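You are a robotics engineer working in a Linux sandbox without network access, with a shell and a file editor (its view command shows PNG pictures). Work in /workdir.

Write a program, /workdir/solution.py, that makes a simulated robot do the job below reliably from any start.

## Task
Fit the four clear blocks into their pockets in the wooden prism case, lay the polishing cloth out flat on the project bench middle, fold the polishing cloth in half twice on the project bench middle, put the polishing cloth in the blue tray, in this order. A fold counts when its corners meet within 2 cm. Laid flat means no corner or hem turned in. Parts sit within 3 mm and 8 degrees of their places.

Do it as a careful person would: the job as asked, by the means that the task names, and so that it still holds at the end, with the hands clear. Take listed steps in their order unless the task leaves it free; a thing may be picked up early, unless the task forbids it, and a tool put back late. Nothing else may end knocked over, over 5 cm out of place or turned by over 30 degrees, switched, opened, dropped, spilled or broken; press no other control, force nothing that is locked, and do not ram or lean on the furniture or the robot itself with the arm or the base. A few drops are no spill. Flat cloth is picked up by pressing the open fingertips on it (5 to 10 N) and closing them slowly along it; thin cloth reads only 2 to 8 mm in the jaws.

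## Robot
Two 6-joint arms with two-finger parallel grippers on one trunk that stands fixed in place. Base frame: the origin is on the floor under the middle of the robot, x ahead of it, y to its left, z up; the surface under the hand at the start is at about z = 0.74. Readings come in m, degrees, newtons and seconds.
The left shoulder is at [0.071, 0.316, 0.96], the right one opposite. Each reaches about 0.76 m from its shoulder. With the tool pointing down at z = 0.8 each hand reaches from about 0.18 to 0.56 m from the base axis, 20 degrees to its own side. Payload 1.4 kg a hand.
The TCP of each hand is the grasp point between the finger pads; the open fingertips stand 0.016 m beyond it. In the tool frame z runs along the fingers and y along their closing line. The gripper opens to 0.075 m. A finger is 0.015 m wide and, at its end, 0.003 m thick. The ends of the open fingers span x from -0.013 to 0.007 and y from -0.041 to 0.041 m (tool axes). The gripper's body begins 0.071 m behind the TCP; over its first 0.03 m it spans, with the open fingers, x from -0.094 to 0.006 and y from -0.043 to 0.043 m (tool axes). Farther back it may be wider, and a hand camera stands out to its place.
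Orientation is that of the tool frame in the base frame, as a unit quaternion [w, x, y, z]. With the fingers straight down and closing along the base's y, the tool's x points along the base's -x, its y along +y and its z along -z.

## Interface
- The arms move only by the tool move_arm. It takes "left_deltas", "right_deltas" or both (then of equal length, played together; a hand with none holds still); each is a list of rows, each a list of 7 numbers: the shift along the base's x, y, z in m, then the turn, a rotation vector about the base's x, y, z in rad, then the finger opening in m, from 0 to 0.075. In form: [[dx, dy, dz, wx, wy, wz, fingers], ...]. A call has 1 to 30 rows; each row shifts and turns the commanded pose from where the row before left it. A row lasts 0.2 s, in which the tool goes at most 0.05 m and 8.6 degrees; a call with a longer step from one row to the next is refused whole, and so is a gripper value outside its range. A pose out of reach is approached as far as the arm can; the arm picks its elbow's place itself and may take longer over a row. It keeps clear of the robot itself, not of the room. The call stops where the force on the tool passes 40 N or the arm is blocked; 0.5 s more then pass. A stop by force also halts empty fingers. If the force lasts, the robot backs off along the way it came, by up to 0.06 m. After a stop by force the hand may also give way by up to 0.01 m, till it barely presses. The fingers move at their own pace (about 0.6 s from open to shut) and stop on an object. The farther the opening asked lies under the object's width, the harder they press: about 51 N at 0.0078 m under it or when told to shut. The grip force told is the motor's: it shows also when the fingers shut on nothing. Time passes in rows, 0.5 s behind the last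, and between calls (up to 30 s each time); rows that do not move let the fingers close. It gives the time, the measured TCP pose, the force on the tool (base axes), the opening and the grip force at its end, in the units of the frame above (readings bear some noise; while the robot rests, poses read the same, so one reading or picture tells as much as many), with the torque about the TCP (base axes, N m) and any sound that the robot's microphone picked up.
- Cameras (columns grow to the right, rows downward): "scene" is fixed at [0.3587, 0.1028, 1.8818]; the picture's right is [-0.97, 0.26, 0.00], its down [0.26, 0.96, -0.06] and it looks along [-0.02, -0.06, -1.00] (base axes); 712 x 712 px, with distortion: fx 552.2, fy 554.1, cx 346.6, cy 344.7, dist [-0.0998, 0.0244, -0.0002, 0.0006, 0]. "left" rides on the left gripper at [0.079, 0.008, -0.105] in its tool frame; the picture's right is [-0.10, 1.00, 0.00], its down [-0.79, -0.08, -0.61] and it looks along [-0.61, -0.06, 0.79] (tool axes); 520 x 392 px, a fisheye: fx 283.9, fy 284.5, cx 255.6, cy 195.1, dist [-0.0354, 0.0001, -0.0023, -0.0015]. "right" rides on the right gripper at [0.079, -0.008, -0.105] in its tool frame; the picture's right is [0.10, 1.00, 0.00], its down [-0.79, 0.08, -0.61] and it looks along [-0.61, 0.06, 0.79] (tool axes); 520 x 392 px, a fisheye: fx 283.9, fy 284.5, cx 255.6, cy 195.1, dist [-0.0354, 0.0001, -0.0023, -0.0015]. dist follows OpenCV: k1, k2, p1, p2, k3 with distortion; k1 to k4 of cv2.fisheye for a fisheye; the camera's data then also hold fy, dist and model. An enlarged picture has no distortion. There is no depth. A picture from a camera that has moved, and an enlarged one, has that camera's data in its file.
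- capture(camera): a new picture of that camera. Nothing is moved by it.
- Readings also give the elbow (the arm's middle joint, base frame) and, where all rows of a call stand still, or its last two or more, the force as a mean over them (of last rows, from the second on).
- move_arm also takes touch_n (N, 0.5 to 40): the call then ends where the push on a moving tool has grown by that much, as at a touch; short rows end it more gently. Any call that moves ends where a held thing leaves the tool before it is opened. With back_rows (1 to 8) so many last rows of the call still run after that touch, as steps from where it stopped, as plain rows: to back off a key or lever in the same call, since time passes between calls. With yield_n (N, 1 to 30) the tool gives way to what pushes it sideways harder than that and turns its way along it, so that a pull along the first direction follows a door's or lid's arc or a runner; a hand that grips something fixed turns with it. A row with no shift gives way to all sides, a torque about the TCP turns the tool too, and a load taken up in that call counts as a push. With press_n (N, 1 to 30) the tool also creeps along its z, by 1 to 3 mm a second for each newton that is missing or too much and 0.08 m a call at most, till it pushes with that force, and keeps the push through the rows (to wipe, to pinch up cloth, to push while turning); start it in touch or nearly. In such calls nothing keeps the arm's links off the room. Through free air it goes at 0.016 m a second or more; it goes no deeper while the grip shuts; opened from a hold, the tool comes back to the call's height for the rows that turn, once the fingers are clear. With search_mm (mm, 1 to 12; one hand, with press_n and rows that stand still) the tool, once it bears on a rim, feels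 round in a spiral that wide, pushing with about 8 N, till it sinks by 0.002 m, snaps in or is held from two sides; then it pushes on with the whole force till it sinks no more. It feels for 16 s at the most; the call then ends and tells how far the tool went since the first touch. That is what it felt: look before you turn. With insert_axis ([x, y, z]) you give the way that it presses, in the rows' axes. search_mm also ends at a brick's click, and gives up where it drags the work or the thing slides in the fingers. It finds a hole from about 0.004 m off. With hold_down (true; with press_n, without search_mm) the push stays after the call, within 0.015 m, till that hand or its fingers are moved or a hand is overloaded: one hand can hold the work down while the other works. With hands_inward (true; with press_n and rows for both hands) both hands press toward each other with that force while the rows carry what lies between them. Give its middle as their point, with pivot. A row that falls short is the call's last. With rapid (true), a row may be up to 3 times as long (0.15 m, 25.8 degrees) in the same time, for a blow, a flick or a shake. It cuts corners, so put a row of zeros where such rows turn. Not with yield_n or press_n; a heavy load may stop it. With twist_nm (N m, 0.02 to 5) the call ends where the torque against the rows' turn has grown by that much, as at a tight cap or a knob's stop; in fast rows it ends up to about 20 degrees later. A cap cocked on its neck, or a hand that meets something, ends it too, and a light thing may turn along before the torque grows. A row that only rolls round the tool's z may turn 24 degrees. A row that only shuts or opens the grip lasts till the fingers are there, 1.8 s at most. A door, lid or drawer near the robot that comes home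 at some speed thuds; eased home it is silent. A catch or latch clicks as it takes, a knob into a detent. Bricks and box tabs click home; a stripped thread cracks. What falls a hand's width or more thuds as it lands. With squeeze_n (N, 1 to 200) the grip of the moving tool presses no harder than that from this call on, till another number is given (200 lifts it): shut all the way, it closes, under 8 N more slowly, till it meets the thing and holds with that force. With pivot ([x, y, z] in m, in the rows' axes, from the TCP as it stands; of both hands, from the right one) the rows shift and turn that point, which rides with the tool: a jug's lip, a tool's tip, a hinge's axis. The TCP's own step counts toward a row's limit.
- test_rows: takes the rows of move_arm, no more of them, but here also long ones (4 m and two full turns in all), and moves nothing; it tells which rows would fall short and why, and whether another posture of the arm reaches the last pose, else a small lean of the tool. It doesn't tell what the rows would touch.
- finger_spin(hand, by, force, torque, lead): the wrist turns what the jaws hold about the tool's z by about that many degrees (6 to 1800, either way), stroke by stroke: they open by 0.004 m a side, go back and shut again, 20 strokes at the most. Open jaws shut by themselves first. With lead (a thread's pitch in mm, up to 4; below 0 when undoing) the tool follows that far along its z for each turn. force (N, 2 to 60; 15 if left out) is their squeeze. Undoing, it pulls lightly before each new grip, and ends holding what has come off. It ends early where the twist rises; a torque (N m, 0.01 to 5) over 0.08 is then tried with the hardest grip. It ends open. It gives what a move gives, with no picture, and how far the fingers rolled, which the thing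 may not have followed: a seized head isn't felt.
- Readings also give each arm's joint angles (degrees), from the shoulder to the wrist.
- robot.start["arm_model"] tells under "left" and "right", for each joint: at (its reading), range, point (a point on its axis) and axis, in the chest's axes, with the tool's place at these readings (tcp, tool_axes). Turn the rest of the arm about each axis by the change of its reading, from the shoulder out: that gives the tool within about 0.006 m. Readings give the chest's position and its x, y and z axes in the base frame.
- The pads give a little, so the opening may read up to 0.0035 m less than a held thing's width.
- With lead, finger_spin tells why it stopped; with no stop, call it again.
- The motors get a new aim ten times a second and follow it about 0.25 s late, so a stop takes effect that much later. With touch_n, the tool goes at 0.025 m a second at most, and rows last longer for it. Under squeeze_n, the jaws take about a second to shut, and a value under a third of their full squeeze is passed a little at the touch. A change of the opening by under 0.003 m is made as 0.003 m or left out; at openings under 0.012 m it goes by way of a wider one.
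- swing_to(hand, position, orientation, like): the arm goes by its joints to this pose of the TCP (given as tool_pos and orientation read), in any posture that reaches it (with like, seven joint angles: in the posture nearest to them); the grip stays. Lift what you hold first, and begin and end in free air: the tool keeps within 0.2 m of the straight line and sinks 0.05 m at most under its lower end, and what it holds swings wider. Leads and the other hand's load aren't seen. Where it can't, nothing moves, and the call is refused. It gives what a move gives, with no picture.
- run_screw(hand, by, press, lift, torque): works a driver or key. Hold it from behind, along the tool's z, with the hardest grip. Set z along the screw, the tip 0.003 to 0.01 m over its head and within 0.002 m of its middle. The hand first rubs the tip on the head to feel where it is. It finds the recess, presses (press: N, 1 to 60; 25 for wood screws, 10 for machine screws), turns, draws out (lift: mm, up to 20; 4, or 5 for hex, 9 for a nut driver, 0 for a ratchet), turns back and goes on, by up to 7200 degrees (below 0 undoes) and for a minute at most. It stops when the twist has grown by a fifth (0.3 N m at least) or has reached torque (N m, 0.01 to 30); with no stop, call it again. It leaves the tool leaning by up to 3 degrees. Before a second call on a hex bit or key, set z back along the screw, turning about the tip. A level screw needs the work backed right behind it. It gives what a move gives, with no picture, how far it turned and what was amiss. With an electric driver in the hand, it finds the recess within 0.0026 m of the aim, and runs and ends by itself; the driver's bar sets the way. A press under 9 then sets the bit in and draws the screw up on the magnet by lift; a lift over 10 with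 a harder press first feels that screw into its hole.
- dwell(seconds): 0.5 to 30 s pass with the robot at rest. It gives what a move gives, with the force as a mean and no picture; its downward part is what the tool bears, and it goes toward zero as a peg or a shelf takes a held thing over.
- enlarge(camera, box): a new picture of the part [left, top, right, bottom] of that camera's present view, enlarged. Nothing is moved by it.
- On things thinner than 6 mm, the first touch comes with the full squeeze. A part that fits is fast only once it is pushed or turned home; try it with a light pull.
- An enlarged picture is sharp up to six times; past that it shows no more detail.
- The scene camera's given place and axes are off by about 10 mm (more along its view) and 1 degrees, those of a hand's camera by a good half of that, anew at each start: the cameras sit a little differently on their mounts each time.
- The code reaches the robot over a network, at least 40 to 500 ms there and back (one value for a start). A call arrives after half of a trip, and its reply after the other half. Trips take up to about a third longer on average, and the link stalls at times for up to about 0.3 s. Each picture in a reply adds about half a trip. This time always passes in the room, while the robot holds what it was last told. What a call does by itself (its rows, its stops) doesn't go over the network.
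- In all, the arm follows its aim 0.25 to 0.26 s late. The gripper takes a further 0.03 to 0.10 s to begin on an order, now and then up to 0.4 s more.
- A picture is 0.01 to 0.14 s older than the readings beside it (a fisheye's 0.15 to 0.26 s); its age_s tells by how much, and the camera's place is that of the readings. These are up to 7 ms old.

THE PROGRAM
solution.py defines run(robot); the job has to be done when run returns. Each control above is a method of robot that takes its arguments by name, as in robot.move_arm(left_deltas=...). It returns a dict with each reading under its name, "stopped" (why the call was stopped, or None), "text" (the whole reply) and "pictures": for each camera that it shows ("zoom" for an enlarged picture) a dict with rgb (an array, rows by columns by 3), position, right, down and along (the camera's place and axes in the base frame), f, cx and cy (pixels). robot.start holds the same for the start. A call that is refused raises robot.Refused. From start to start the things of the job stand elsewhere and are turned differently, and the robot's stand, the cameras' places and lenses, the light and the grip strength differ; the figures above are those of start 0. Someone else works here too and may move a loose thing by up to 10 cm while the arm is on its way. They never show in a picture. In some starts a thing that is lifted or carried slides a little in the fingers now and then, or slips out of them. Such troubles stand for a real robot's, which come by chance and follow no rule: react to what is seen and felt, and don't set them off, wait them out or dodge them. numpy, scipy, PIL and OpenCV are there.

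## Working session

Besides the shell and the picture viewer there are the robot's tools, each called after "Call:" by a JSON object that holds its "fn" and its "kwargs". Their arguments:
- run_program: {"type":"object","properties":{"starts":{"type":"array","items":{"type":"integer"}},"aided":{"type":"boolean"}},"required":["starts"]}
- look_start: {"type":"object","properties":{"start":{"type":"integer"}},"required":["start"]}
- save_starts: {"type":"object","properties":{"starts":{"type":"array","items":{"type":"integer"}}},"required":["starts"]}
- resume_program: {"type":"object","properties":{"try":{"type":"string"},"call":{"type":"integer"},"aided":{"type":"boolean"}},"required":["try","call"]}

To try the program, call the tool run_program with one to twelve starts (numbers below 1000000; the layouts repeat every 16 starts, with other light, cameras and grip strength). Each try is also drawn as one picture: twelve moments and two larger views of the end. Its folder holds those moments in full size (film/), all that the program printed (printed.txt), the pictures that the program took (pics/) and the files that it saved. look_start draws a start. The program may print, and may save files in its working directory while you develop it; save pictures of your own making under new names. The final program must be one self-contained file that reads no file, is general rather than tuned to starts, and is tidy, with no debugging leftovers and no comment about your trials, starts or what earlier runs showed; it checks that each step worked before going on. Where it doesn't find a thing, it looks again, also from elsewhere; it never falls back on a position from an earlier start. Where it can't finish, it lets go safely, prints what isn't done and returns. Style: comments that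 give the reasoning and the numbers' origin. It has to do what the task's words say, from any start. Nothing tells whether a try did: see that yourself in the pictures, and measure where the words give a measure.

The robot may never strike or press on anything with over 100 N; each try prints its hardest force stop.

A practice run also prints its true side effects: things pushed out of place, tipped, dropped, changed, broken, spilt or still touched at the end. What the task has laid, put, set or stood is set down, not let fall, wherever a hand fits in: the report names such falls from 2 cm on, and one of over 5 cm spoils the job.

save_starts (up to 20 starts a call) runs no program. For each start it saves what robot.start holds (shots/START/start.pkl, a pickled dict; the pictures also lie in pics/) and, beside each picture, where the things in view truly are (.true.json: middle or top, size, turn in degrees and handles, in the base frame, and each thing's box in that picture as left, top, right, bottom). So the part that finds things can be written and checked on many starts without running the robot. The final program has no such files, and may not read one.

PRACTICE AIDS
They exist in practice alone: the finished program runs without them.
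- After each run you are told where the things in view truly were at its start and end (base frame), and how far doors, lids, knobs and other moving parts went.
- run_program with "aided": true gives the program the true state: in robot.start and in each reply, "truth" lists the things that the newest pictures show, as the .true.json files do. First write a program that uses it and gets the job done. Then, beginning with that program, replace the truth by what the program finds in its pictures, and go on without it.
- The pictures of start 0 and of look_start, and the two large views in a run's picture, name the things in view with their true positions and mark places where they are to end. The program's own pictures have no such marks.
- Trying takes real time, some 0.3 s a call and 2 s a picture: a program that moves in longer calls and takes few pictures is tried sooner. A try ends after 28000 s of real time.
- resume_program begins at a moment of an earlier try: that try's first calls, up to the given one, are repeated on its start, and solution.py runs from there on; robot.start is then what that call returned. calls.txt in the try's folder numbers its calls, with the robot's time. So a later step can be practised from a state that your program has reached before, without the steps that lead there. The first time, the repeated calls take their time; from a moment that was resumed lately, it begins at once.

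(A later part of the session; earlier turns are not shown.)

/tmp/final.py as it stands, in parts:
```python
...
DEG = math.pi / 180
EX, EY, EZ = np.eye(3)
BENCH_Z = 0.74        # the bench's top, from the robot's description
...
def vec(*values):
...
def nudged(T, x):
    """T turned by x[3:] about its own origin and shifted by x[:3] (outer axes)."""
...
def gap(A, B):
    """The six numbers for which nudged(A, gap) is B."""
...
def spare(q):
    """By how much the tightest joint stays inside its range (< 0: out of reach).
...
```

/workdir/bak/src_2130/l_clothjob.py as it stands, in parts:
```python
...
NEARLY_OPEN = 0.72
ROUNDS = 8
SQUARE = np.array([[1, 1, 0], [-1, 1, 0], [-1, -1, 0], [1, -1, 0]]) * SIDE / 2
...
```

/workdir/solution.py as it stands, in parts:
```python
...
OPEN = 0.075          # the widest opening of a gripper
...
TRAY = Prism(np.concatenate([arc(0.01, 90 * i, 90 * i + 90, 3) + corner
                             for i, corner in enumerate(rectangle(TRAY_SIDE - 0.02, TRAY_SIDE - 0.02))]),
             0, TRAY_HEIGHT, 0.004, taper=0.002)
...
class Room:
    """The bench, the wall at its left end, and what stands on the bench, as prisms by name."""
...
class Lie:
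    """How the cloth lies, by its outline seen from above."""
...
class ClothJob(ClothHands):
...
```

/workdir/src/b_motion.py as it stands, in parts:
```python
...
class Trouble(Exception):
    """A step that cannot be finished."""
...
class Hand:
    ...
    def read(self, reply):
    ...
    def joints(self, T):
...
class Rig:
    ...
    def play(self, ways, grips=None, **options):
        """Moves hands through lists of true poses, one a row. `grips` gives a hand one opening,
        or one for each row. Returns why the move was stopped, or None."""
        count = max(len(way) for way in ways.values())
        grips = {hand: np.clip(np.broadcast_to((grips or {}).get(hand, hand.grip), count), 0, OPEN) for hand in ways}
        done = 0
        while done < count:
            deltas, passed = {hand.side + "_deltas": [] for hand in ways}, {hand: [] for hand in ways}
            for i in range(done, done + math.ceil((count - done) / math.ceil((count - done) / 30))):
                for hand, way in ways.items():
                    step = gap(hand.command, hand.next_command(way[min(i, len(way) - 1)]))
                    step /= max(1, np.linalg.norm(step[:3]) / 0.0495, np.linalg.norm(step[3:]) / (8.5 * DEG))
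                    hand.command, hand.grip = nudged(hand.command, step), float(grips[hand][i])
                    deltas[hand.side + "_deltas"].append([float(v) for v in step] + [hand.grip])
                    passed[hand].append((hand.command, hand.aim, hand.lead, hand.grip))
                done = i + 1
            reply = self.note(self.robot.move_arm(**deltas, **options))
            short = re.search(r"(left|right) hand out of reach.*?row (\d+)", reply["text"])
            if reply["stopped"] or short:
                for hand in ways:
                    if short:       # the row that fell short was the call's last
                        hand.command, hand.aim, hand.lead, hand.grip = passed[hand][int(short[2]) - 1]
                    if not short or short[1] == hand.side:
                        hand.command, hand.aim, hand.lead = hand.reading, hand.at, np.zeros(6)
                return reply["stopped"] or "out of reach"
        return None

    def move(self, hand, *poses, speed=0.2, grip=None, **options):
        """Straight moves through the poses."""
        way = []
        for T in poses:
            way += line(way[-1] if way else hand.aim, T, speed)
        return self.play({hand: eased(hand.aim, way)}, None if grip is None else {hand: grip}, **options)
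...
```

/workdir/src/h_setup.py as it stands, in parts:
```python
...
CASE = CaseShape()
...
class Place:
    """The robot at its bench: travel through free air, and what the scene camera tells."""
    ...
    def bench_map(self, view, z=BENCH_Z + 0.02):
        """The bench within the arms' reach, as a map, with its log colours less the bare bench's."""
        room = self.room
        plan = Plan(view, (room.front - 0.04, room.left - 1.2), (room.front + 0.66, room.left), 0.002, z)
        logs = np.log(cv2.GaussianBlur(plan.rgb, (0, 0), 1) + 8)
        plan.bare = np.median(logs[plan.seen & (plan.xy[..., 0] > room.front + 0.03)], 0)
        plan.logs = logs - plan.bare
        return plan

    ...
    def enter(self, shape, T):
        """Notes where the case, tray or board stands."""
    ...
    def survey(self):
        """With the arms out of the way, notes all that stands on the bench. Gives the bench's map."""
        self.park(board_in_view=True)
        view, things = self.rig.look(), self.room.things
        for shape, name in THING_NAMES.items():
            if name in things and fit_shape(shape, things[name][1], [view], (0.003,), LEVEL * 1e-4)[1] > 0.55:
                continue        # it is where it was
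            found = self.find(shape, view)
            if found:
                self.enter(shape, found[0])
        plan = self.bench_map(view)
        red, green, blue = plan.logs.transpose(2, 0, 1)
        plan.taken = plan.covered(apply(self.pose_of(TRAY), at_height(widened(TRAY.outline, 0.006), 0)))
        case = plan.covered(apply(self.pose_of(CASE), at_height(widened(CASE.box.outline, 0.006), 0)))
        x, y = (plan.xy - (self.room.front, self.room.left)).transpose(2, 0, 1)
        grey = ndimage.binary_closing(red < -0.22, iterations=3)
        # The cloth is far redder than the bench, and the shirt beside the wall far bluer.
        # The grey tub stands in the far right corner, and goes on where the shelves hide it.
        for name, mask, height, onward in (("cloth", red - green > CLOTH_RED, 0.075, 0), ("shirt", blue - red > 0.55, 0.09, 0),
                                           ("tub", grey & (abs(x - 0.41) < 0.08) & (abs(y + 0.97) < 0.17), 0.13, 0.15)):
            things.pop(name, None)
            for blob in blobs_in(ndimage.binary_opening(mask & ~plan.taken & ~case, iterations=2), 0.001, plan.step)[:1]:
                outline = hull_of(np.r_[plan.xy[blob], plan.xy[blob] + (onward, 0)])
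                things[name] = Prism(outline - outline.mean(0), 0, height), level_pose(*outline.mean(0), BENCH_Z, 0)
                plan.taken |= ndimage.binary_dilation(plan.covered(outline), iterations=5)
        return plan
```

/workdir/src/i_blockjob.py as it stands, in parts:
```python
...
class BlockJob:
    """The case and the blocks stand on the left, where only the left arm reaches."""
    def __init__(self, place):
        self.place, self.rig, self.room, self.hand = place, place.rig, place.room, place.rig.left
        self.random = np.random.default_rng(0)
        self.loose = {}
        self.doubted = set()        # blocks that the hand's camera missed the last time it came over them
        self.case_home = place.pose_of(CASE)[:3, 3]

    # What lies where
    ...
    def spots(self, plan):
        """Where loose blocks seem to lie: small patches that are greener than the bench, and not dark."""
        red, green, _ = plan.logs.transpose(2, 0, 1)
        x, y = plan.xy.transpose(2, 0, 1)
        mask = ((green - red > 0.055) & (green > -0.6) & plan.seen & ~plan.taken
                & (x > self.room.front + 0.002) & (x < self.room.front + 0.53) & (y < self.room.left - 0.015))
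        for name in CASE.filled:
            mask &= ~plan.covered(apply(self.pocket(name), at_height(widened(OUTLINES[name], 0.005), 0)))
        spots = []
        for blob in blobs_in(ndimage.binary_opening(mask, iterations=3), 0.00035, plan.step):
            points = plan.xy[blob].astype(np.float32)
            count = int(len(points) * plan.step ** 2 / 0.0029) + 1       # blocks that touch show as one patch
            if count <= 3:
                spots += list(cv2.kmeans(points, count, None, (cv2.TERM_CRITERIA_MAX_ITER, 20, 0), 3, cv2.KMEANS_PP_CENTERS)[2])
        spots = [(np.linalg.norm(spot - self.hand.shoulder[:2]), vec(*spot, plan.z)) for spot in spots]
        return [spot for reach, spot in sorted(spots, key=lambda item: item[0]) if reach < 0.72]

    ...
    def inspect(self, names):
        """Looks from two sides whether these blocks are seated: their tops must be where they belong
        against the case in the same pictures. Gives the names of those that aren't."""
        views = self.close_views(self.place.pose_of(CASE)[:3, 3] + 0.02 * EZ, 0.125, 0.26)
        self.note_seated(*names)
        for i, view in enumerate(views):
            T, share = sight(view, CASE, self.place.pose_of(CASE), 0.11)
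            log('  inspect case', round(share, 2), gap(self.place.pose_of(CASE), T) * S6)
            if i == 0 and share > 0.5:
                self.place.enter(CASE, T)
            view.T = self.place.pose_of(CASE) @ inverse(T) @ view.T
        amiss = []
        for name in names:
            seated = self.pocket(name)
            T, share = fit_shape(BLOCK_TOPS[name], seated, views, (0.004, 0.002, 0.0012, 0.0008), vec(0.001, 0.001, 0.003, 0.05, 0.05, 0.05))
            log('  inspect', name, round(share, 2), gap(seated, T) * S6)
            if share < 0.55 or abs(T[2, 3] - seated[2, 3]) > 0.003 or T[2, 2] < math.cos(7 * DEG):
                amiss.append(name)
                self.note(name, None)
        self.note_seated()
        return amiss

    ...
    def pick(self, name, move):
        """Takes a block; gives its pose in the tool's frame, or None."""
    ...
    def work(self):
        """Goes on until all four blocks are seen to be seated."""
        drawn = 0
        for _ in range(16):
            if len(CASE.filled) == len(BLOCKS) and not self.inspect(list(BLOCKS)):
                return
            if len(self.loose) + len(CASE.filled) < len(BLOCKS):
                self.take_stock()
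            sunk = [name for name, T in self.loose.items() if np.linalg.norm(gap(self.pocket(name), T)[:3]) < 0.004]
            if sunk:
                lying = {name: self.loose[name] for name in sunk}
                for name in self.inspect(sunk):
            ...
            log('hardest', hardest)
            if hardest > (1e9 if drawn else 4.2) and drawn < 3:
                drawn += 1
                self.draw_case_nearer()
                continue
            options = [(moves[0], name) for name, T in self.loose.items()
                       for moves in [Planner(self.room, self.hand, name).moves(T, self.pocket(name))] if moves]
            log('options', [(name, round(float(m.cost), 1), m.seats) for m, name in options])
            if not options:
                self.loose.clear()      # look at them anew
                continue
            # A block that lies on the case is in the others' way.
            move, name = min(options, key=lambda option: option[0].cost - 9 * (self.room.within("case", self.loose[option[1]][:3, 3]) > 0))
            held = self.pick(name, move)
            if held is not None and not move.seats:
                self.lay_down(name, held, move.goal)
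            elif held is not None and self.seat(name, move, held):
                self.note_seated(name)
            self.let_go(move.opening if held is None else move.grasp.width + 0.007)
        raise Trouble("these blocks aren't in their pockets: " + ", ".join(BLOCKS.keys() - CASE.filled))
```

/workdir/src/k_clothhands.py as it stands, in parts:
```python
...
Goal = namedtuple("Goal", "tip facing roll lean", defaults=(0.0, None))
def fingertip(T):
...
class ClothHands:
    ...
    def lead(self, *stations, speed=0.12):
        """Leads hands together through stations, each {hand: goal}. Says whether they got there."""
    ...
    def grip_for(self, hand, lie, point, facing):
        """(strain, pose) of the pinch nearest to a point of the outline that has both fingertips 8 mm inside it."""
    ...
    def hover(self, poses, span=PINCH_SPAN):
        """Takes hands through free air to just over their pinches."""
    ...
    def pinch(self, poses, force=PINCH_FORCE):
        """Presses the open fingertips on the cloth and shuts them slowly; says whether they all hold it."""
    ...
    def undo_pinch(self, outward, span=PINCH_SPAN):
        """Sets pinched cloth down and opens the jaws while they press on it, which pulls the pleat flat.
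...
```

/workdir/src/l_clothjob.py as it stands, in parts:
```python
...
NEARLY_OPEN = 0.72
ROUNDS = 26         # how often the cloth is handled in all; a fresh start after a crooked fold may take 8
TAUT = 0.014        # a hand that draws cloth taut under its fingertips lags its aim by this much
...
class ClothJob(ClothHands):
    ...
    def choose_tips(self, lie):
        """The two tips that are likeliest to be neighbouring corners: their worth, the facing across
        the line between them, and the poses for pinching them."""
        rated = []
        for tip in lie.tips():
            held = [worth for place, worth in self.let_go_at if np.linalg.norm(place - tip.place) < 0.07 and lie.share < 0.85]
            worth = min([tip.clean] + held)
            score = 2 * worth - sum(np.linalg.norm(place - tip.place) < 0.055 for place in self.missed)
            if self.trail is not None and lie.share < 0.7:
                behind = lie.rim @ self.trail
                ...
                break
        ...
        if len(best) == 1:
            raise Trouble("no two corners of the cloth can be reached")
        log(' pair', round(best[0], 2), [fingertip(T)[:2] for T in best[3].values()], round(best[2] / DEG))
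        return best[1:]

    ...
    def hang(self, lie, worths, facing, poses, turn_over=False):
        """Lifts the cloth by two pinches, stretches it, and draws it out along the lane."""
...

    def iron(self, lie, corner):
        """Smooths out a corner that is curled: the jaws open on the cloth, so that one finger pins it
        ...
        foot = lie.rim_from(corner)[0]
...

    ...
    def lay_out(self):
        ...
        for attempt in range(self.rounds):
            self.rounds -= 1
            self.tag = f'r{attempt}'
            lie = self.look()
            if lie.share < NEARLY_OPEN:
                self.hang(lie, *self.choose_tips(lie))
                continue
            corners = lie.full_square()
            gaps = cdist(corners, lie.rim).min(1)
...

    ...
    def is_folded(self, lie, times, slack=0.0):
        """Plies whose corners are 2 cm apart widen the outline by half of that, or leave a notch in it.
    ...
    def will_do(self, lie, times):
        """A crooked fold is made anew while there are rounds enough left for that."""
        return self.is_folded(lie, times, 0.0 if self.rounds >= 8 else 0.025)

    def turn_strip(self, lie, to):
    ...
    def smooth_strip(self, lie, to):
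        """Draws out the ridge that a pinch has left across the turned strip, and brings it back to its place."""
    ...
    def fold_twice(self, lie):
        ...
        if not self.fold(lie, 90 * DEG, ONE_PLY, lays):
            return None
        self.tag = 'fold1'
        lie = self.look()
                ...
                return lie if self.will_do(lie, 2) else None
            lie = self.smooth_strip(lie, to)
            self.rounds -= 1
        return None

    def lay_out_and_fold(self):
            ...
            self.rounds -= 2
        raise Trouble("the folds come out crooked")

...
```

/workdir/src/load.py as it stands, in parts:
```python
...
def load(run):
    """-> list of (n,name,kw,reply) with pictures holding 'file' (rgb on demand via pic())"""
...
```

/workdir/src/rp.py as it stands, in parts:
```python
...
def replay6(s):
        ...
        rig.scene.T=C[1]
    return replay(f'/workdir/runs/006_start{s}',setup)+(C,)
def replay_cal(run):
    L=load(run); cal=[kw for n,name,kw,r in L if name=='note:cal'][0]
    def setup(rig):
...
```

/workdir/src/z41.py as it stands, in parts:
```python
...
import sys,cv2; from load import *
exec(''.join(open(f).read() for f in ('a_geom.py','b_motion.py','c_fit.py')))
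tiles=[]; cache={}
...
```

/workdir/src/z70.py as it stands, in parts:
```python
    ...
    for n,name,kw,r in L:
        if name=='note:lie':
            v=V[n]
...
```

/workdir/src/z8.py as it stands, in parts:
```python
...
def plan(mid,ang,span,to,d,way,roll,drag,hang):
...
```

View /workdir/v/a.png

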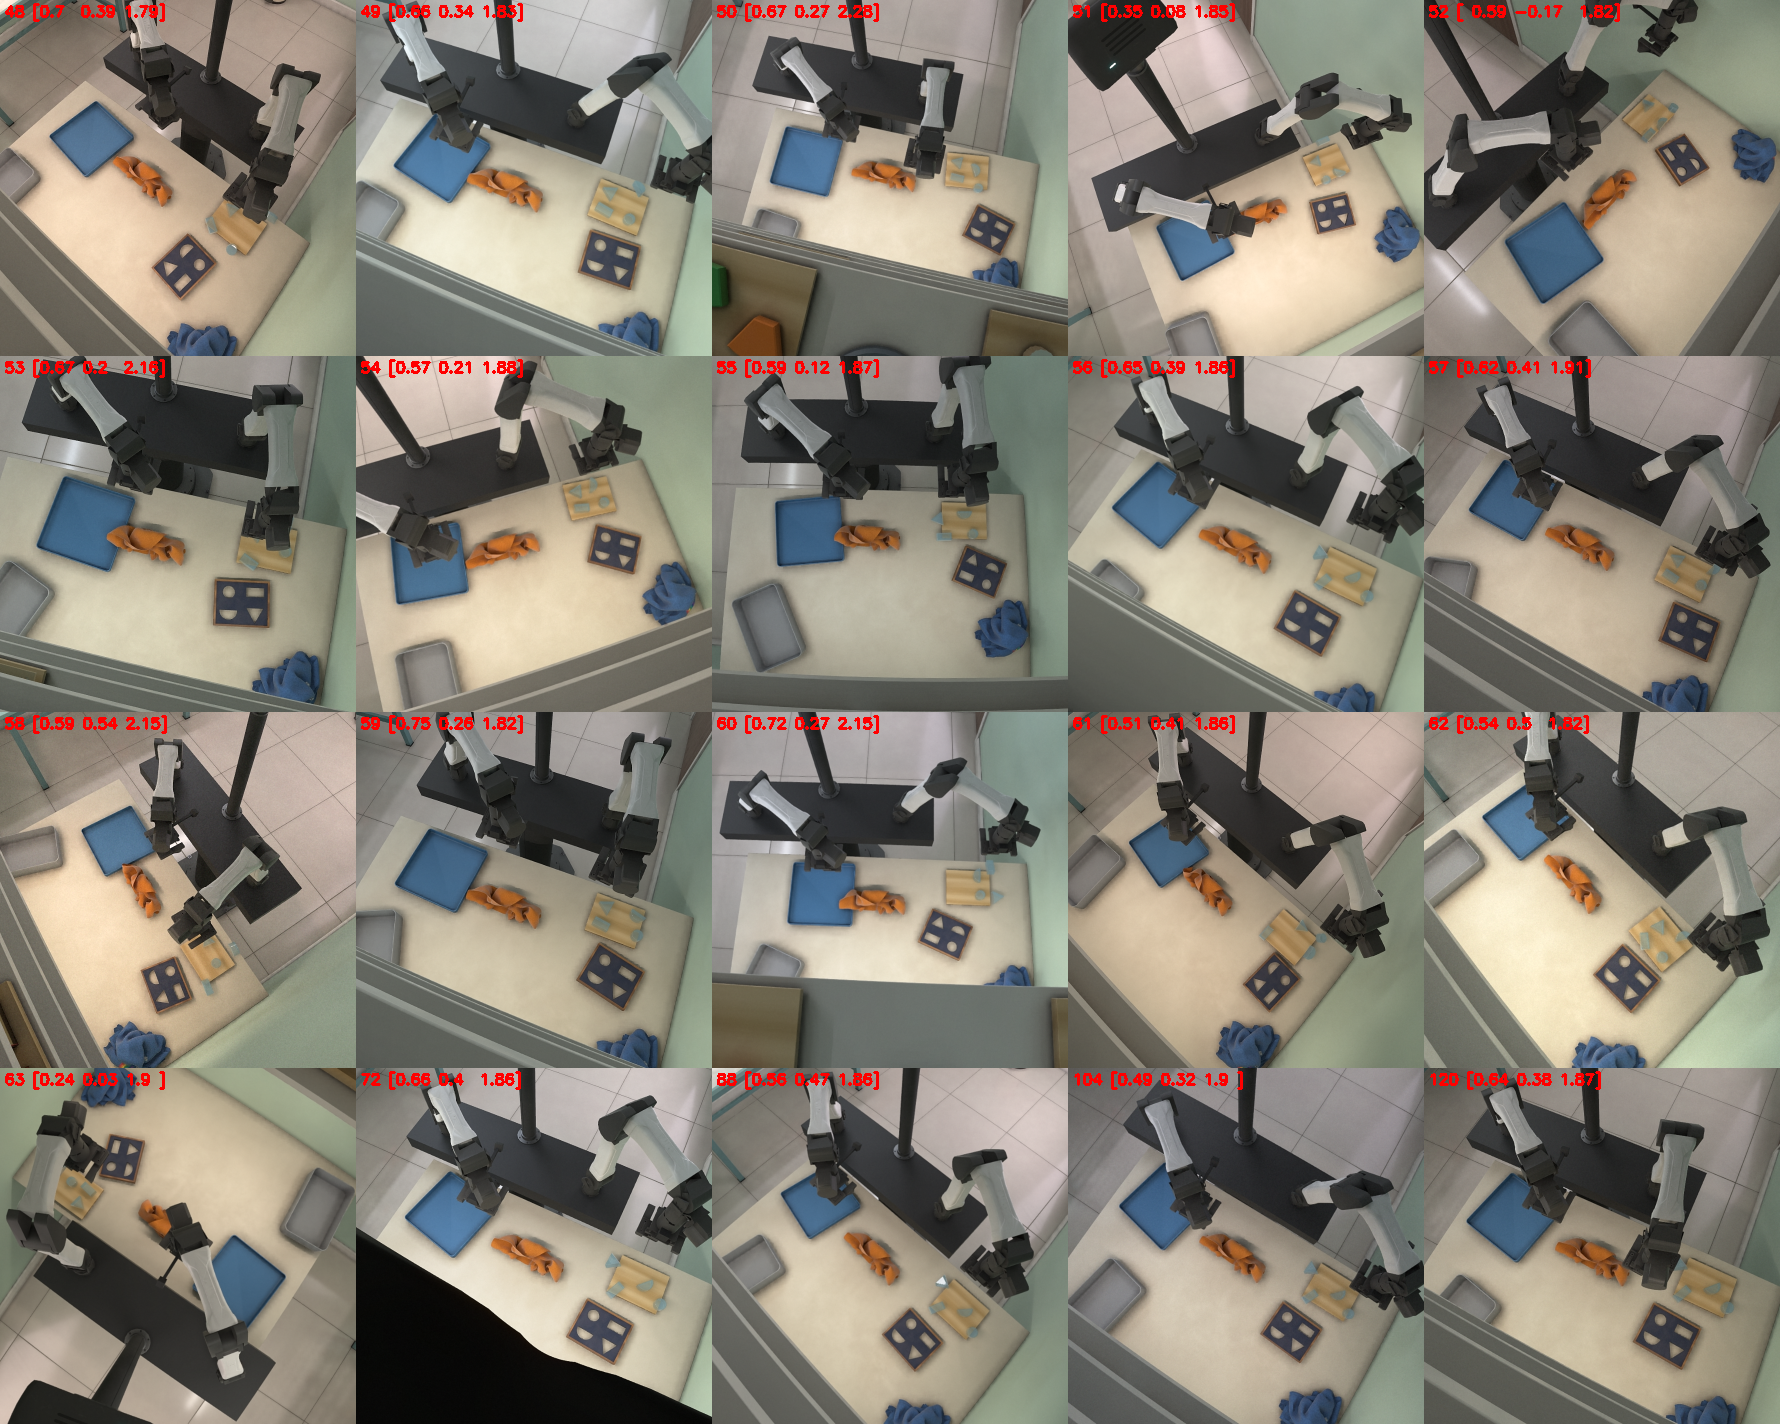

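```bash
cd /workdir && mkdir -p bak/0425 && cp src/[a-m]_*.py bak/0425/ && grep -h "inspect [thor]" runs/070*/log.txt runs/069*/log.txt | awk '{print}' | grep "half-round" | cut -c1-110; sed -n 20,50p src/b_motion.py; python3 - <<'E'
def sub(f,a,b):
    s=open('src/'+f).read(); assert s.count(a)==1,(f,a,s.count(a)); open('src/'+f,'w').write(s.replace(a,b))
sub('h_setup.py','''        plan.bare = np.median(logs[plan.seen & (plan.xy[..., 0] > room.front + 0.03)], 0)
''','''        # Shelves may hide half of the bench; they, and all that lies on it, are darker in some colour.
        colours = logs[plan.seen & (plan.xy[..., 0] > room.front + 0.03)]
        plan.bare = np.median(colours[colours.min(1) > np.percentile(colours.min(1), 80) - 0.5], 0)
''')
sub('b_motion.py','''                        hand.command, hand.aim, hand.lead = hand.reading, hand.at, np.zeros(6)
                return reply["stopped"] or "out of reach"
        return None
''','''                        hand.command, hand.aim, hand.lead = hand.reading, hand.at, np.zeros(6)
                        hand.adrift = not reply["stopped"]
                return reply["stopped"] or "out of reach"
        for hand in ways:
            # After a row that fell short the command is known only to a centimetre. Free air shows the rest.
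            if hand.adrift and hand.aim[2, 3] > BENCH_Z + 0.055 and spare(hand.joints(hand.aim)) > 6 * DEG:
                hand.command, hand.adrift = nudged(hand.command, gap(hand.aim, hand.at)), False
        return None
''')
sub('i_blockjob.py','''        self.doubted = set()        # blocks that the hand's camera missed the last time it came over them
''','''        self.doubted = set()        # blocks that the hand's camera missed the last time it came over them
        self.retaken = set()        # blocks that were taken out of the case again
''')
sub('i_blockjob.py','''            if share < 0.55 or abs(T[2, 3] - seated[2, 3]) > 0.003 or T[2, 2] < math.cos(7 * DEG):
''','''            # The fit shows only about half of a cant, so a block that is in doubt is seated once more.
            height, tilt = (0.003, 7 * DEG) if name in self.retaken else (0.0015, 3.5 * DEG)
            if share < 0.55 or not -0.003 < T[2, 3] - seated[2, 3] < height or T[2, 2] < math.cos(tilt):
''')
sub('i_blockjob.py','''            if not options:
                self.loose.clear()      # look at them anew
''','''            if not options:
                self.retaken.update(sunk)
                self.loose.clear()      # look at them anew
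''')
sub('i_blockjob.py','''            held = self.pick(name, move)
''','''            self.retaken.update({name} & set(sunk))
            held = self.pick(name, move)
''')
sub('i_blockjob.py','for _ in range(16):','for _ in range(20):')
sub('l_clothjob.py','''        the line between them, and the poses for pinching them."""
        rated = []''','''        the line between them, and the poses for pinching them. None if the hands can't take any two."""
        rated = []''')
sub('l_clothjob.py','''            raise Trouble("no two corners of the cloth can be reached")
''','''            return None
''')
sub('l_clothjob.py','''    def iron(self, lie, corner):''','''    def draw_out(self, lie):
        """A heap that has no room for two hands is lifted by its left end and laid out long."""
        hand = self.left
        poses = {hand: self.grip_for(hand, lie, lie.rim[lie.rim[:, 1].argmax()], 0.0)[1]}
        tip = fingertip(poses[hand])
        self.hover(poses)
        if self.pinch(poses):
            self.lead({hand: Goal(tip + 0.09 * EZ, 0.0)},
                      *({hand: Goal(vec(0.38, self.lane[1] + aside, BENCH_Z + z), 0.0)} for aside, z in ((-0.06, 0.36), (0, 0.2), (0.16, 0.006))))
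            self.let_go_at, self.trail, self.span, self.missed = [], None, 0.0, []
        else:
            self.missed.append(tip[:2])
        self.undo_pinch({hand: np.zeros(3)})

    def iron(self, lie, corner):''')
sub('l_clothjob.py','''                self.hang(lie, *self.choose_tips(lie))
                continue
''','''                if pair := self.choose_tips(lie):
                    self.hang(lie, *pair)
                else:
                    self.draw_out(lie)
                continue
''')
sub('l_clothjob.py','''        """A crooked fold is made anew while there are rounds enough left for that."""
        return self.is_folded(lie, times, 0.0 if self.rounds >= 8 else 0.025)
''','''        """A crooked fold is made anew. As the rounds run out, a fresh start is ever less likely to do better."""
        return self.is_folded(lie, times, np.interp(self.rounds, (7, 8, 32), (0.025, 0.005, 0)))
''')
sub('l_clothjob.py','''            lie = self.smooth_strip(lie, to)
            self.rounds -= 1
''','''            self.rounds -= 1
            if self.rounds < 0:
                break
            lie = self.smooth_strip(lie, to)
''')
sub('l_clothjob.py','ROUNDS = 26 ','ROUNDS = 8  ')
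sub('l_clothjob.py','raise Trouble("the folds come out crooked")','raise Trouble("the folds don\'t succeed")')
E
python3 - <<'E'
import pickle,numpy as np
for run,logs,xy,seen,front,left,th in pickle.load(open('/workdir/v/maps.pkl','rb')):
    c=logs[seen&(xy[...,0]>front+0.03)]; print(run,np.median(c[c.min(1)>np.percentile(c.min(1),80)-0.5],0).round(3))
E
```

```text
  inspect half-round 0.89 [-0.5885 -0.3626 -0.4978  0.3683 -0.3862 -0.5572]
  inspect half-round 0.74 [ 0.1594  0.0455 -0.1215 -0.3335  0.7449  0.458 ]
  inspect half-round 0.76 [-2.1177  0.4394  1.6473 -1.0926 -4.219  -0.5807]
  inspect half-round 0.94 [-0.4346 -0.5769 -0.3373  0.2693  0.433   0.117 ]
  inspect half-round 0.98 [ 0.0864 -0.2949  0.4129 -0.8709 -0.1643  1.4211]
  inspect half-round 0.97 [-0.0278 -0.2011 -0.0172 -0.1304 -0.1582  0.365 ]
  inspect half-round 0.88 [ 0.0176 -0.8232  1.5755 -0.7291 -0.157   0.644 ]
  inspect half-round 0.88 [-0.831   0.2094 -0.033  -0.8123 -0.4012  0.4969]


class Hand:
    """One arm. `at` is where its tool truly is, `aim` where it was last sent. Each joint's command
    runs ahead of the aim by `lead`, in the way that the joint moves, to make up for its lag."""

    def __init__(self, side, reply):
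        self.side = side
        self.sign = 1 if side == "left" else -1
        self.shoulder = JOINT_POINTS[0] * vec(1, self.sign, 1)
        self.mount = CAMERA_MOUNT if side == "left" else MIRROR @ CAMERA_MOUNT @ np.diag([-1.0, 1, 1, 1])
        self.drawn_mount = self.mount
        self.lens = View(reply["pictures"][side])
        self.base = np.eye(4)       # how the arm as a whole is out of place, and each joint's zero
        self.offsets = np.zeros(6)
        self.gear_side = np.zeros(6)
        self.lead = np.zeros(6)
        self.motors = None
        self.grip = OPEN
        self.read(reply)
        self.command = self.aim = self.reading

    def read(self, reply):
        w, x, y, z = reply[self.side + "_orientation"]
        self.reading = pose(Rotation.from_quat([x, y, z, w]).as_matrix(), reply[self.side + "_tool_pos"])
        self.opening = reply[self.side + "_opening"]
        self.squeeze = reply[self.side + "_grasp_force"]
        self.force = np.array(reply.get(self.side + "_mean force", reply[self.side + "_force"]), float)  #dev
        motors = joints_for(self.side, self.reading)
        if self.motors is not None:
            self.gear_side = np.clip(self.gear_side + (motors - self.motors) / (0.13 * DEG), -1, 1)
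070_start40 [0.273 0.322 0.137]
070_start34 [0.114 0.121 0.116]
070_start42 [0.1   0.098 0.104]
070_start32 [0.142 0.149 0.114]
070_start46 [0.116 0.134 0.116]
070_start37 [0.079 0.08  0.087]
069_start16 [0.1   0.101 0.101]
069_start18 [0.125 0.133 0.127]
069_start24 [0.096 0.103 0.102]
069_start26 [0.094 0.104 0.112]
069_start30 [0.111 0.122 0.103]
069_start31 [0.119 0.123 0.119]
```

```bash
cd /workdir && python3 - <<'E'
def sub(f,a,b):
    s=open('src/'+f).read(); assert s.count(a)==1,(f,a,s.count(a)); open('src/'+f,'w').write(s.replace(a,b))
sub('b_motion.py','''        self.grip = OPEN
        self.read(reply)
''','''        self.grip = OPEN
        self.adrift = False         # whether the robot's command may differ from `command`
        self.read(reply)
''')
sub('i_blockjob.py','(0.0015, 3.5 * DEG)','(0.002, 3.5 * DEG)')
sub('i_blockjob.py','(green > -0.6)','(green > -0.7)')
sub('h_setup.py','red < -0.22','red < -0.32')
E
cd src && cat > z93.py <<'E'
from rp import *
for run in sys.argv[1:]:
    L,cal,rig,V,tr=replay_cal('/workdir/runs/'+run)
    ncal=[n for n,name,kw,r in L if name=='note:cal'][0]
    v=V[[n for n,name,kw,r in L if name=='capture' and kw['camera']=='scene' and n>ncal][0]]
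    place=Place.__new__(Place); place.rig=rig; place.room=Room(cal['front'],cal['left'])
    place.enter(CASE,cal['things']['case']); place.enter(TRAY,cal['things']['tray'])
    place.park=lambda **k:None; rig.look=lambda *a:v; place.find=lambda *a:None
    plan=place.survey(); job=BlockJob(place)
    print(run,[s[:2].round(3).tolist() for s in job.spots(plan)],{n:(T[:2,3].round(2).tolist(),round(p.radius,2)) for n,(p,T) in place.room.things.items() if n in('tub','shirt','cloth')})
    c=ClothJob(place); c.lane=vec(0.44,0.1,BENCH_Z)
    if run.endswith('42'):
        kw=[(n,kw) for n,name,kw,r in L if name=='note:lie'][-1]; lie=Lie(V[kw[0]],kw[1]['low'],kw[1]['high'])
        place.room.things.pop('cloth',None); place.room.things.pop('tray')
        print(c.choose_tips(lie)); rig.play=lambda ways,*a,**k:(print('play',{h.side:(len(w),w[-1][:3,3].round(3),round(min(spare(h.joints(T)) for T in w)/DEG)) for h,w in ways.items()}),[setattr(h,'aim',w[-1]) for h,w in ways.items()],None)[-1]
        c.pinch=lambda poses:(setattr(c.left,'aim',poses[c.left]),True)[1]
        c.draw_out(lie)
E
(python3 z93.py 070_start40 070_start34 070_start46 2>&1 | tail -8) & (python3 z93.py 070_start42 070_start32 2>&1 | tail -14); wait; cd .. && python3 strip.py && python3 src/names.py solution.py; grep -n "log(\|#dev\|\.note(\x27\|self.tag" solution.py | head
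```

```text
070_start40 [[0.241, 0.473], [0.332, 0.517], [0.268, 0.609], [0.308, 0.677], [0.159, 0.778], [0.552, 0.544], [0.557, 0.683], [0.556, 0.722]] {'cloth': ([0.34, 0.2], np.float64(0.15)), 'tub': ([0.66, -0.13], np.float64(0.21))}
070_start34 [[0.277, 0.496], [0.345, 0.506], [0.291, 0.578], [0.37, 0.601]] {'cloth': ([0.4, 0.21], np.float64(0.14)), 'shirt': ([0.73, 0.75], np.float64(0.13)), 'tub': ([0.72, -0.2], np.float64(0.16))}
070_start46 [[0.237, 0.488], [0.197, 0.569], [0.312, 0.488], [0.306, 0.568]] {'cloth': ([0.35, 0.16], np.float64(0.15)), 'shirt': ([0.66, 0.69], np.float64(0.13)), 'tub': ([0.64, -0.2], np.float64(0.19))}
070_start42 [[0.271, 0.47], [0.341, 0.396], [0.361, 0.487], [0.441, 0.542]] {'cloth': ([0.45, 0.07], np.float64(0.14)), 'shirt': ([0.8, 0.6], np.float64(0.15)), 'tub': ([0.76, -0.32], np.float64(0.18))}
None
play {'left': (25, array([0.447, 0.058, 0.841]), 18)}
play {'left': (45, array([0.381, 0.26 , 0.762]), 14)}
play {'left': (13, array([0.381, 0.26 , 0.796]), 55)}
070_start32 [[0.35, 0.405], [0.278, 0.523], [0.45, 0.375], [0.47, 0.482]] {'cloth': ([0.46, 0.06], np.float64(0.15)), 'shirt': ([0.81, 0.6], np.float64(0.13)), 'tub': ([0.78, -0.35], np.float64(0.15))}
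2622 lines; longest 156
unused globals ['run', 'top_of']
methods never used []
attrs stored never read []
attrs read never defined ['FLOOR', 'FOAM', 'FRAME', 'POCKETS']
569:    return -0.15 * np.log(rgb.sum(-1) + 30)
776:        image, patches = np.log(plan.rgb[..., 0] + 20), shape.patches()
789:    red, green, blue = np.log(plan.rgb + 8).transpose(2, 0, 1)
1303:        logs = np.log(cv2.GaussianBlur(plan.rgb, (0, 0), 1) + 8)
1770:    return np.log((rgb[..., 0] + 8) / (rgb[..., 1] + 8))
grep: warning: stray \ before x
```

Call:
{"fn": "run_program", "kwargs": {"starts": [65,67,68,71,73,76]}}

```text
start 65: the program ran to its end; ended at 1247 s after 378 calls; force stops 0; side effects: none; picture: runs/072_start65/film.png
truly, at the start (base frame, m): wooden prism case middle [0.455, 0.56, 0.75], turned -88.0 degrees; triangular prism middle [0.246, 0.497, 0.765], turned -73.0 degrees; half-round block middle [0.185, 0.591, 0.759], turned 32.0 degrees; oblong block middle [0.307, 0.492, 0.765], turned -101.0 degrees; round block middle [0.308, 0.582, 0.765], turned -93.0 degrees; polishing cloth middle [0.346, 0.164, 0.765], its own corners [[0.335, 0.28, 0.741], [0.378, 0.201, 0.741], [0.335, 0.019, 0.741], [0.312, 0.217, 0.777]], 17% lying open; project bench middle top [0.39, 0.208, 0.74], turned -90.0 degrees; cloth tray top [0.323, -0.115, 0.744], turned -101.0 degrees; blue tray middle [0.323, -0.115, 0.752], turned -101.0 degrees; prism board middle [0.271, 0.538, 0.746], turned -93.0 degrees
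truly, at the end (base frame, m): wooden prism case middle [0.451, 0.556, 0.75], turned -88.0 degrees; triangular prism middle [0.487, 0.598, 0.761], turned -88.0 degrees; half-round block middle [0.491, 0.514, 0.761], turned -88.0 degrees; oblong block middle [0.413, 0.597, 0.761], turned -89.0 degrees; round block middle [0.419, 0.513, 0.761], turned -114.0 degrees; polishing cloth middle [0.329, -0.117, 0.747], its own corners [[0.429, -0.048, 0.748], [0.426, -0.059, 0.755], [0.432, -0.065, 0.745], [0.425, -0.045, 0.745]], 26% lying open; project bench middle top [0.39, 0.208, 0.74], turned -90.0 degrees; cloth tray top [0.325, -0.119, 0.744], turned -102.0 degrees; prism board middle [0.271, 0.538, 0.746], turned -93.0 degrees

start 67: the program ran to its end; ended at 1012 s after 369 calls; force stops 0; side effects: none; picture: runs/072_start67/film.png
truly, at the start (base frame, m): wooden prism case middle [0.478, 0.462, 0.75], turned -102.0 degrees; triangular prism middle [0.243, 0.501, 0.765], turned -72.0 degrees; half-round block middle [0.329, 0.569, 0.765], turned -129.0 degrees; oblong block middle [0.162, 0.577, 0.754], turned -91.0 degrees; round block middle [0.331, 0.5, 0.765], turned -171.0 degrees; polishing cloth middle [0.346, 0.164, 0.764], its own corners [[0.335, 0.28, 0.741], [0.377, 0.201, 0.741], [0.335, 0.019, 0.741], [0.311, 0.216, 0.776]], 17% lying open; project bench middle top [0.389, 0.208, 0.74], turned -90.0 degrees; cloth tray top [0.33, -0.138, 0.744], turned -86.0 degrees; prism board middle [0.268, 0.542, 0.746], turned -92.0 degrees; blue tray middle [0.33, -0.138, 0.752], turned -86.0 degrees
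truly, at the end (base frame, m): wooden prism case middle [0.477, 0.461, 0.75], turned -101.0 degrees; triangular prism middle [0.521, 0.494, 0.761], turned -101.0 degrees; half-round block middle [0.506, 0.412, 0.761], turned -100.0 degrees; oblong block middle [0.45, 0.509, 0.761], turned -101.0 degrees; round block middle [0.435, 0.426, 0.761], turned 172.0 degrees; polishing cloth middle [0.44, 0.1, 0.743], its own corners [[0.613, 0.036, 0.752], [0.282, -0.008, 0.744], [0.283, -0.008, 0.741], [0.626, 0.049, 0.741]], 49% lying open; project bench middle top [0.389, 0.208, 0.74], turned -90.0 degrees; cloth tray top [0.328, -0.137, 0.744], turned -86.0 degrees; prism board middle [0.268, 0.542, 0.746], turned -92.0 degrees
Stopped, as the folds don't succeed. Not done: lay out the cloth and fold it twice; put the cloth in the tray.

start 68: the program ran to its end; ended at 939 s after 338 calls; force stops 0; side effects: none; picture: runs/072_start68/film.png
truly, at the start (base frame, m): wooden prism case middle [0.574, 0.419, 0.75], turned -19.0 degrees; triangular prism middle [0.32, 0.508, 0.765], turned -160.0 degrees; half-round block middle [0.411, 0.485, 0.765], turned 93.0 degrees; oblong block middle [0.408, 0.406, 0.765], turned -91.0 degrees; round block middle [0.407, 0.585, 0.76], turned 27.0 degrees; polishing cloth middle [0.446, 0.114, 0.764], its own corners [[0.435, 0.23, 0.741], [0.477, 0.151, 0.741], [0.435, -0.031, 0.741], [0.411, 0.166, 0.776]], 17% lying open; project bench middle top [0.49, 0.158, 0.74], turned -90.0 degrees; cloth tray top [0.437, -0.179, 0.744], turned -104.0 degrees; prism board middle [0.352, 0.484, 0.746], turned -92.0 degrees; blue tray middle [0.437, -0.179, 0.752], turned -104.0 degrees
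truly, at the end (base frame, m): wooden prism case middle [0.565, 0.415, 0.75], turned -20.0 degrees; triangular prism middle [0.542, 0.451, 0.761], turned -140.0 degrees; half-round block middle [0.618, 0.435, 0.761], turned -20.0 degrees; oblong block middle [0.514, 0.394, 0.761], turned 160.0 degrees; round block middle [0.593, 0.369, 0.761], turned -21.0 degrees; polishing cloth middle [0.462, 0.088, 0.743], its own corners [[0.636, 0.024, 0.741], [0.626, 0.021, 0.747], [0.326, -0.021, 0.741], [0.343, 0.011, 0.741]], 46% lying open; project bench middle top [0.49, 0.158, 0.74], turned -90.0 degrees; cloth tray top [0.437, -0.182, 0.744], turned -104.0 degrees; prism board middle [0.352, 0.484, 0.746], turned -92.0 degrees
Stopped, as the folds don't succeed. Not done: lay out the cloth and fold it twice; put the cloth in the tray.

start 71: the program ran to its end; ended at 996 s after 422 calls; force stops 0; side effects: none; picture: runs/072_start71/film.png
truly, at the start (base frame, m): wooden prism case middle [0.571, 0.495, 0.75], turned 68.0 degrees; triangular prism middle [0.361, 0.336, 0.762], turned 66.0 degrees; half-round block middle [0.35, 0.434, 0.765], turned -88.0 degrees; oblong block middle [0.438, 0.352, 0.765], turned 93.0 degrees; round block middle [0.424, 0.466, 0.765], turned 161.0 degrees; polishing cloth middle [0.445, 0.066, 0.766], its own corners [[0.434, 0.179, 0.744], [0.477, 0.101, 0.741], [0.42, -0.048, 0.766], [0.412, 0.118, 0.773]], 15% lying open; project bench middle top [0.49, 0.108, 0.74], turned -90.0 degrees; cloth tray top [0.425, -0.175, 0.744], turned -83.0 degrees; prism board middle [0.369, 0.438, 0.746], turned -90.0 degrees; blue tray middle [0.425, -0.175, 0.752], turned -83.0 degrees
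truly, at the end (base frame, m): wooden prism case middle [0.573, 0.495, 0.75], turned 67.0 degrees; triangular prism middle [0.53, 0.46, 0.761], turned 7.0 degrees; half-round block middle [0.554, 0.549, 0.761], turned 66.0 degrees; oblong block middle [0.589, 0.442, 0.761], turned 67.0 degrees; round block middle [0.62, 0.52, 0.761], turned 158.0 degrees; polishing cloth middle [0.437, -0.172, 0.747], its own corners [[0.511, -0.066, 0.745], [0.511, -0.082, 0.752], [0.517, -0.092, 0.748], [0.515, -0.094, 0.749]], 27% lying open; project bench middle top [0.49, 0.108, 0.74], turned -90.0 degrees; cloth tray top [0.426, -0.172, 0.744], turned -84.0 degrees; prism board middle [0.369, 0.438, 0.746], turned -90.0 degrees
The folded cloth's corners may be over 2 cm apart.

start 73: the program ran to its end; ended at 778 s after 332 calls; force stops 0; side effects: none; picture: runs/072_start73/film.png
truly, at the start (base frame, m): wooden prism case middle [0.45, 0.683, 0.75], turned -87.0 degrees; triangular prism middle [0.246, 0.545, 0.765], turned -70.0 degrees; half-round block middle [0.211, 0.679, 0.765], turned -20.0 degrees; oblong block middle [0.307, 0.543, 0.765], turned -98.0 degrees; round block middle [0.287, 0.654, 0.765], turned 90.0 degrees; polishing cloth middle [0.346, 0.213, 0.764], its own corners [[0.335, 0.33, 0.741], [0.377, 0.251, 0.741], [0.335, 0.068, 0.741], [0.311, 0.266, 0.776]], 17% lying open; project bench middle top [0.39, 0.258, 0.74], turned -90.0 degrees; cloth tray top [0.309, -0.127, 0.744], turned -91.0 degrees; blue tray middle [0.309, -0.127, 0.752], turned -91.0 degrees; prism board middle [0.269, 0.588, 0.746], turned -90.0 degrees
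truly, at the end (base frame, m): wooden prism case middle [0.444, 0.672, 0.75], turned -84.0 degrees; triangular prism middle [0.478, 0.717, 0.761], turned -84.0 degrees; half-round block middle [0.485, 0.634, 0.761], turned -84.0 degrees; oblong block middle [0.405, 0.71, 0.761], turned -85.0 degrees; round block middle [0.415, 0.626, 0.761], turned 76.0 degrees; polishing cloth middle [0.46, 0.151, 0.742], its own corners [[0.294, 0.337, 0.741], [0.289, 0.006, 0.741], [0.622, -0.041, 0.741], [0.639, 0.313, 0.745]], 93% lying open; project bench middle top [0.39, 0.258, 0.74], turned -90.0 degrees; cloth tray top [0.31, -0.125, 0.744], turned -91.0 degrees; prism board middle [0.269, 0.588, 0.746], turned -90.0 degrees
Stopped, as the cloth won't lie flat. Not done: lay out the cloth and fold it twice; put the cloth in the tray.

start 76: the program ran to its end; ended at 369 s after 185 calls; force stops 0; side effects: none; picture: runs/072_start76/film.png
truly, at the start (base frame, m): wooden prism case middle [0.515, 0.494, 0.75], turned 67.0 degrees; triangular prism middle [0.356, 0.711, 0.753], turned 7.0 degrees; half-round block middle [0.271, 0.621, 0.765], turned 178.0 degrees; oblong block middle [0.231, 0.68, 0.761], turned 2.0 degrees; round block middle [0.354, 0.633, 0.765], turned -90.0 degrees; polishing cloth middle [0.395, 0.214, 0.766], its own corners [[0.385, 0.33, 0.741], [0.428, 0.251, 0.741], [0.391, 0.075, 0.745], [0.36, 0.265, 0.772]], 16% lying open; project bench middle top [0.44, 0.258, 0.74], turned -90.0 degrees; cloth tray top [0.371, -0.008, 0.744], turned -89.0 degrees; blue tray middle [0.371, -0.008, 0.752], turned -89.0 degrees; prism board middle [0.319, 0.588, 0.746], turned -90.0 degrees
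truly, at the end (base frame, m): wooden prism case middle [0.506, 0.491, 0.75], turned 68.0 degrees; triangular prism middle [0.468, 0.467, 0.761], turned -51.0 degrees; half-round block middle [0.486, 0.544, 0.761], turned 67.0 degrees; oblong block middle [0.231, 0.68, 0.761], turned 2.0 degrees; round block middle [0.552, 0.517, 0.761], turned -113.0 degrees; polishing cloth middle [0.395, 0.214, 0.766], its own corners [[0.385, 0.33, 0.741], [0.428, 0.251, 0.741], [0.391, 0.075, 0.745], [0.36, 0.265, 0.772]], 16% lying open; project bench middle top [0.44, 0.258, 0.74], turned -90.0 degrees; cloth tray top [0.371, -0.008, 0.744], turned -89.0 degrees; prism board middle [0.319, 0.588, 0.746], turned -90.0 degrees
Stopped, as these blocks aren't in their pockets: oblong. Not done: fit the blocks into the case; lay out the cloth and fold it twice; put the cloth in the tray.
```

```bash
cd /workdir && cp solution.py bak/run072_solution.py && ls runs/072_start76/pics | grep -c png; ls runs/072_start76/pics | grep png | tr '\n' ' ' | cut -c1-2500; echo; sed -n 60,185p runs/072_start76/calls.txt | cut -c1-70 | tr '\n' ';' | cut -c1-5000
```

```text
89
000_left.png 000_right.png 000_scene.png 003_scene.png 004_zoom.png 010_right.png 014_right.png 018_right.png 022_right.png 026_right.png 030_right.png 036_left.png 040_left.png 044_left.png 047_scene.png 048_zoom.png 049_scene.png 050_scene.png 051_zoom.png 055_left.png 059_left.png 063_left.png 067_left.png 071_left.png 075_left.png 078_left.png 081_scene.png 082_zoom.png 083_scene.png 085_scene.png 086_zoom.png 087_zoom.png 088_zoom.png 089_zoom.png 093_zoom.png 097_zoom.png 101_zoom.png 104_zoom.png 108_zoom.png 112_zoom.png 117_zoom.png 124_zoom.png 126_left.png 135_scene.png 136_zoom.png 141_zoom.png 147_zoom.png 150_left.png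 159_scene.png 160_zoom.png 161_zoom.png 165_zoom.png 172_zoom.png 174_left.png 183_scene.png 184_zoom.png 185_zoom.png 186_scene.png 187_zoom.png 188_scene.png 189_zoom.png 190_scene.png 191_zoom.png 192_scene.png 193_zoom.png 194_scene.png 195_zoom.png 196_scene.png 197_zoom.png 198_scene.png 199_zoom.png 200_scene.png 201_zoom.png 202_scene.png 203_zoom.png 204_scene.png 205_zoom.png 206_scene.png 207_zoom.png 208_scene.png 209_zoom.png 210_scene.png 211_zoom.png 212_scene.png 213_zoom.png 214_scene.png 215_zoom.png 216_scene.png 217_zoom.png 

60 133.4 s move_arm;61 133.7 s capture;62 134.6 s enlarge;63 139.3 s capture;64 144.5 s move_arm;65 144.9 s capture;66 145.6 s enlarge;67 146.6 s enlarge;68 147.1 s enlarge;69 147.6 s enlarge;70 153.6 s move_arm;71 155.4 s dwell;72 155.8 s enlarge;73 160.4 s move_arm;74 162.2 s dwell;75 162.5 s enlarge;76 170.4 s move_arm;77 172.2 s dwell;78 172.5 s enlarge;79 177.8 s move_arm;80 179.6 s dwell;81 179.9 s enlarge;82 188.2 s move_arm;83 190.1 s dwell;84 190.4 s enlarge;85 197.1 s move_arm;86 198.9 s dwell;87 199.2 s enlarge;88 209.8 s move_arm;89 211.4 s move_arm;90 213.2 s dwell;91 213.5 s enlarge;92 215.3 s move_arm;93 217.0 s move_arm;94 218.6 s move_arm;95 222.7 s move_arm;96 224.4 s dwell;97 224.9 s enlarge;98 226.9 s dwell;99 227.3 s capture;100 229.2 s move_arm;101 230.6 s move_arm;102 232.9 s move_arm;103 235.1 s move_arm;104 236.3 s move_arm;105 238.6 s move_arm;106 243.9 s move_arm;107 244.2 s capture;108 245.1 s enlarge;109 254.4 s move_arm;110 256.1 s move_arm;111 257.9 s dwell;112 258.1 s enlarge;113 260.0 s move_arm;114 261.8 s move_arm;115 263.7 s move_arm;116 268.4 s move_arm;117 270.2 s dwell;118 270.6 s enlarge;119 272.6 s dwell;120 272.9 s capture;121 274.8 s move_arm;122 276.2 s move_arm;123 279.3 s move_arm;124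 281.3 s move_arm;125 283.1 s move_arm;126 285.3 s move_arm;127 291.6 s move_arm;128 292.0 s capture;129 292.7 s enlarge;130 293.6 s enlarge;131 300.4 s move_arm;132 302.1 s move_arm;133 303.9 s dwell;134 304.2 s enlarge;135 306.1 s move_arm;136 307.7 s move_arm;137 309.4 s move_arm;138 314.4 s move_arm;139 316.3 s dwell;140 316.6 s enlarge;141 318.6 s dwell;142 318.9 s capture;143 320.8 s move_arm;144 322.2 s move_arm;145 325.1 s move_arm;146 327.1 s move_arm;147 328.4 s move_arm;148 330.6 s move_arm;149 336.5 s move_arm;150 336.8 s capture;151 337.4 s enlarge;152 338.3 s enlarge;153 339.1 s capture;154 339.9 s enlarge;155 340.7 s capture;156 341.4 s enlarge;157 342.2 s capture;158 342.9 s enlarge;159 343.8 s capture;160 344.5 s enlarge;161 345.3 s capture;162 346.0 s enlarge;163 346.9 s capture;164 347.6 s enlarge;165 348.4 s capture;166 349.2 s enlarge;167 350.0 s capture;168 350.7 s enlarge;169 351.6 s capture;170 352.2 s enlarge;171 353.1 s capture;172 353.9 s enlarge;173 354.9 s capture;174 355.6 s enlarge;175 356.5 s capture;176 357.4 s enlarge;177 358.2 s capture;178 359.0 s enlarge;179 359.9 s capture;180 360.6 s enlarge;181 361.4 s capture;182 362.2 s enlarge;183 363.1 s capture;184 363.8 s enlarge;185 369.3 s move_arm;
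```

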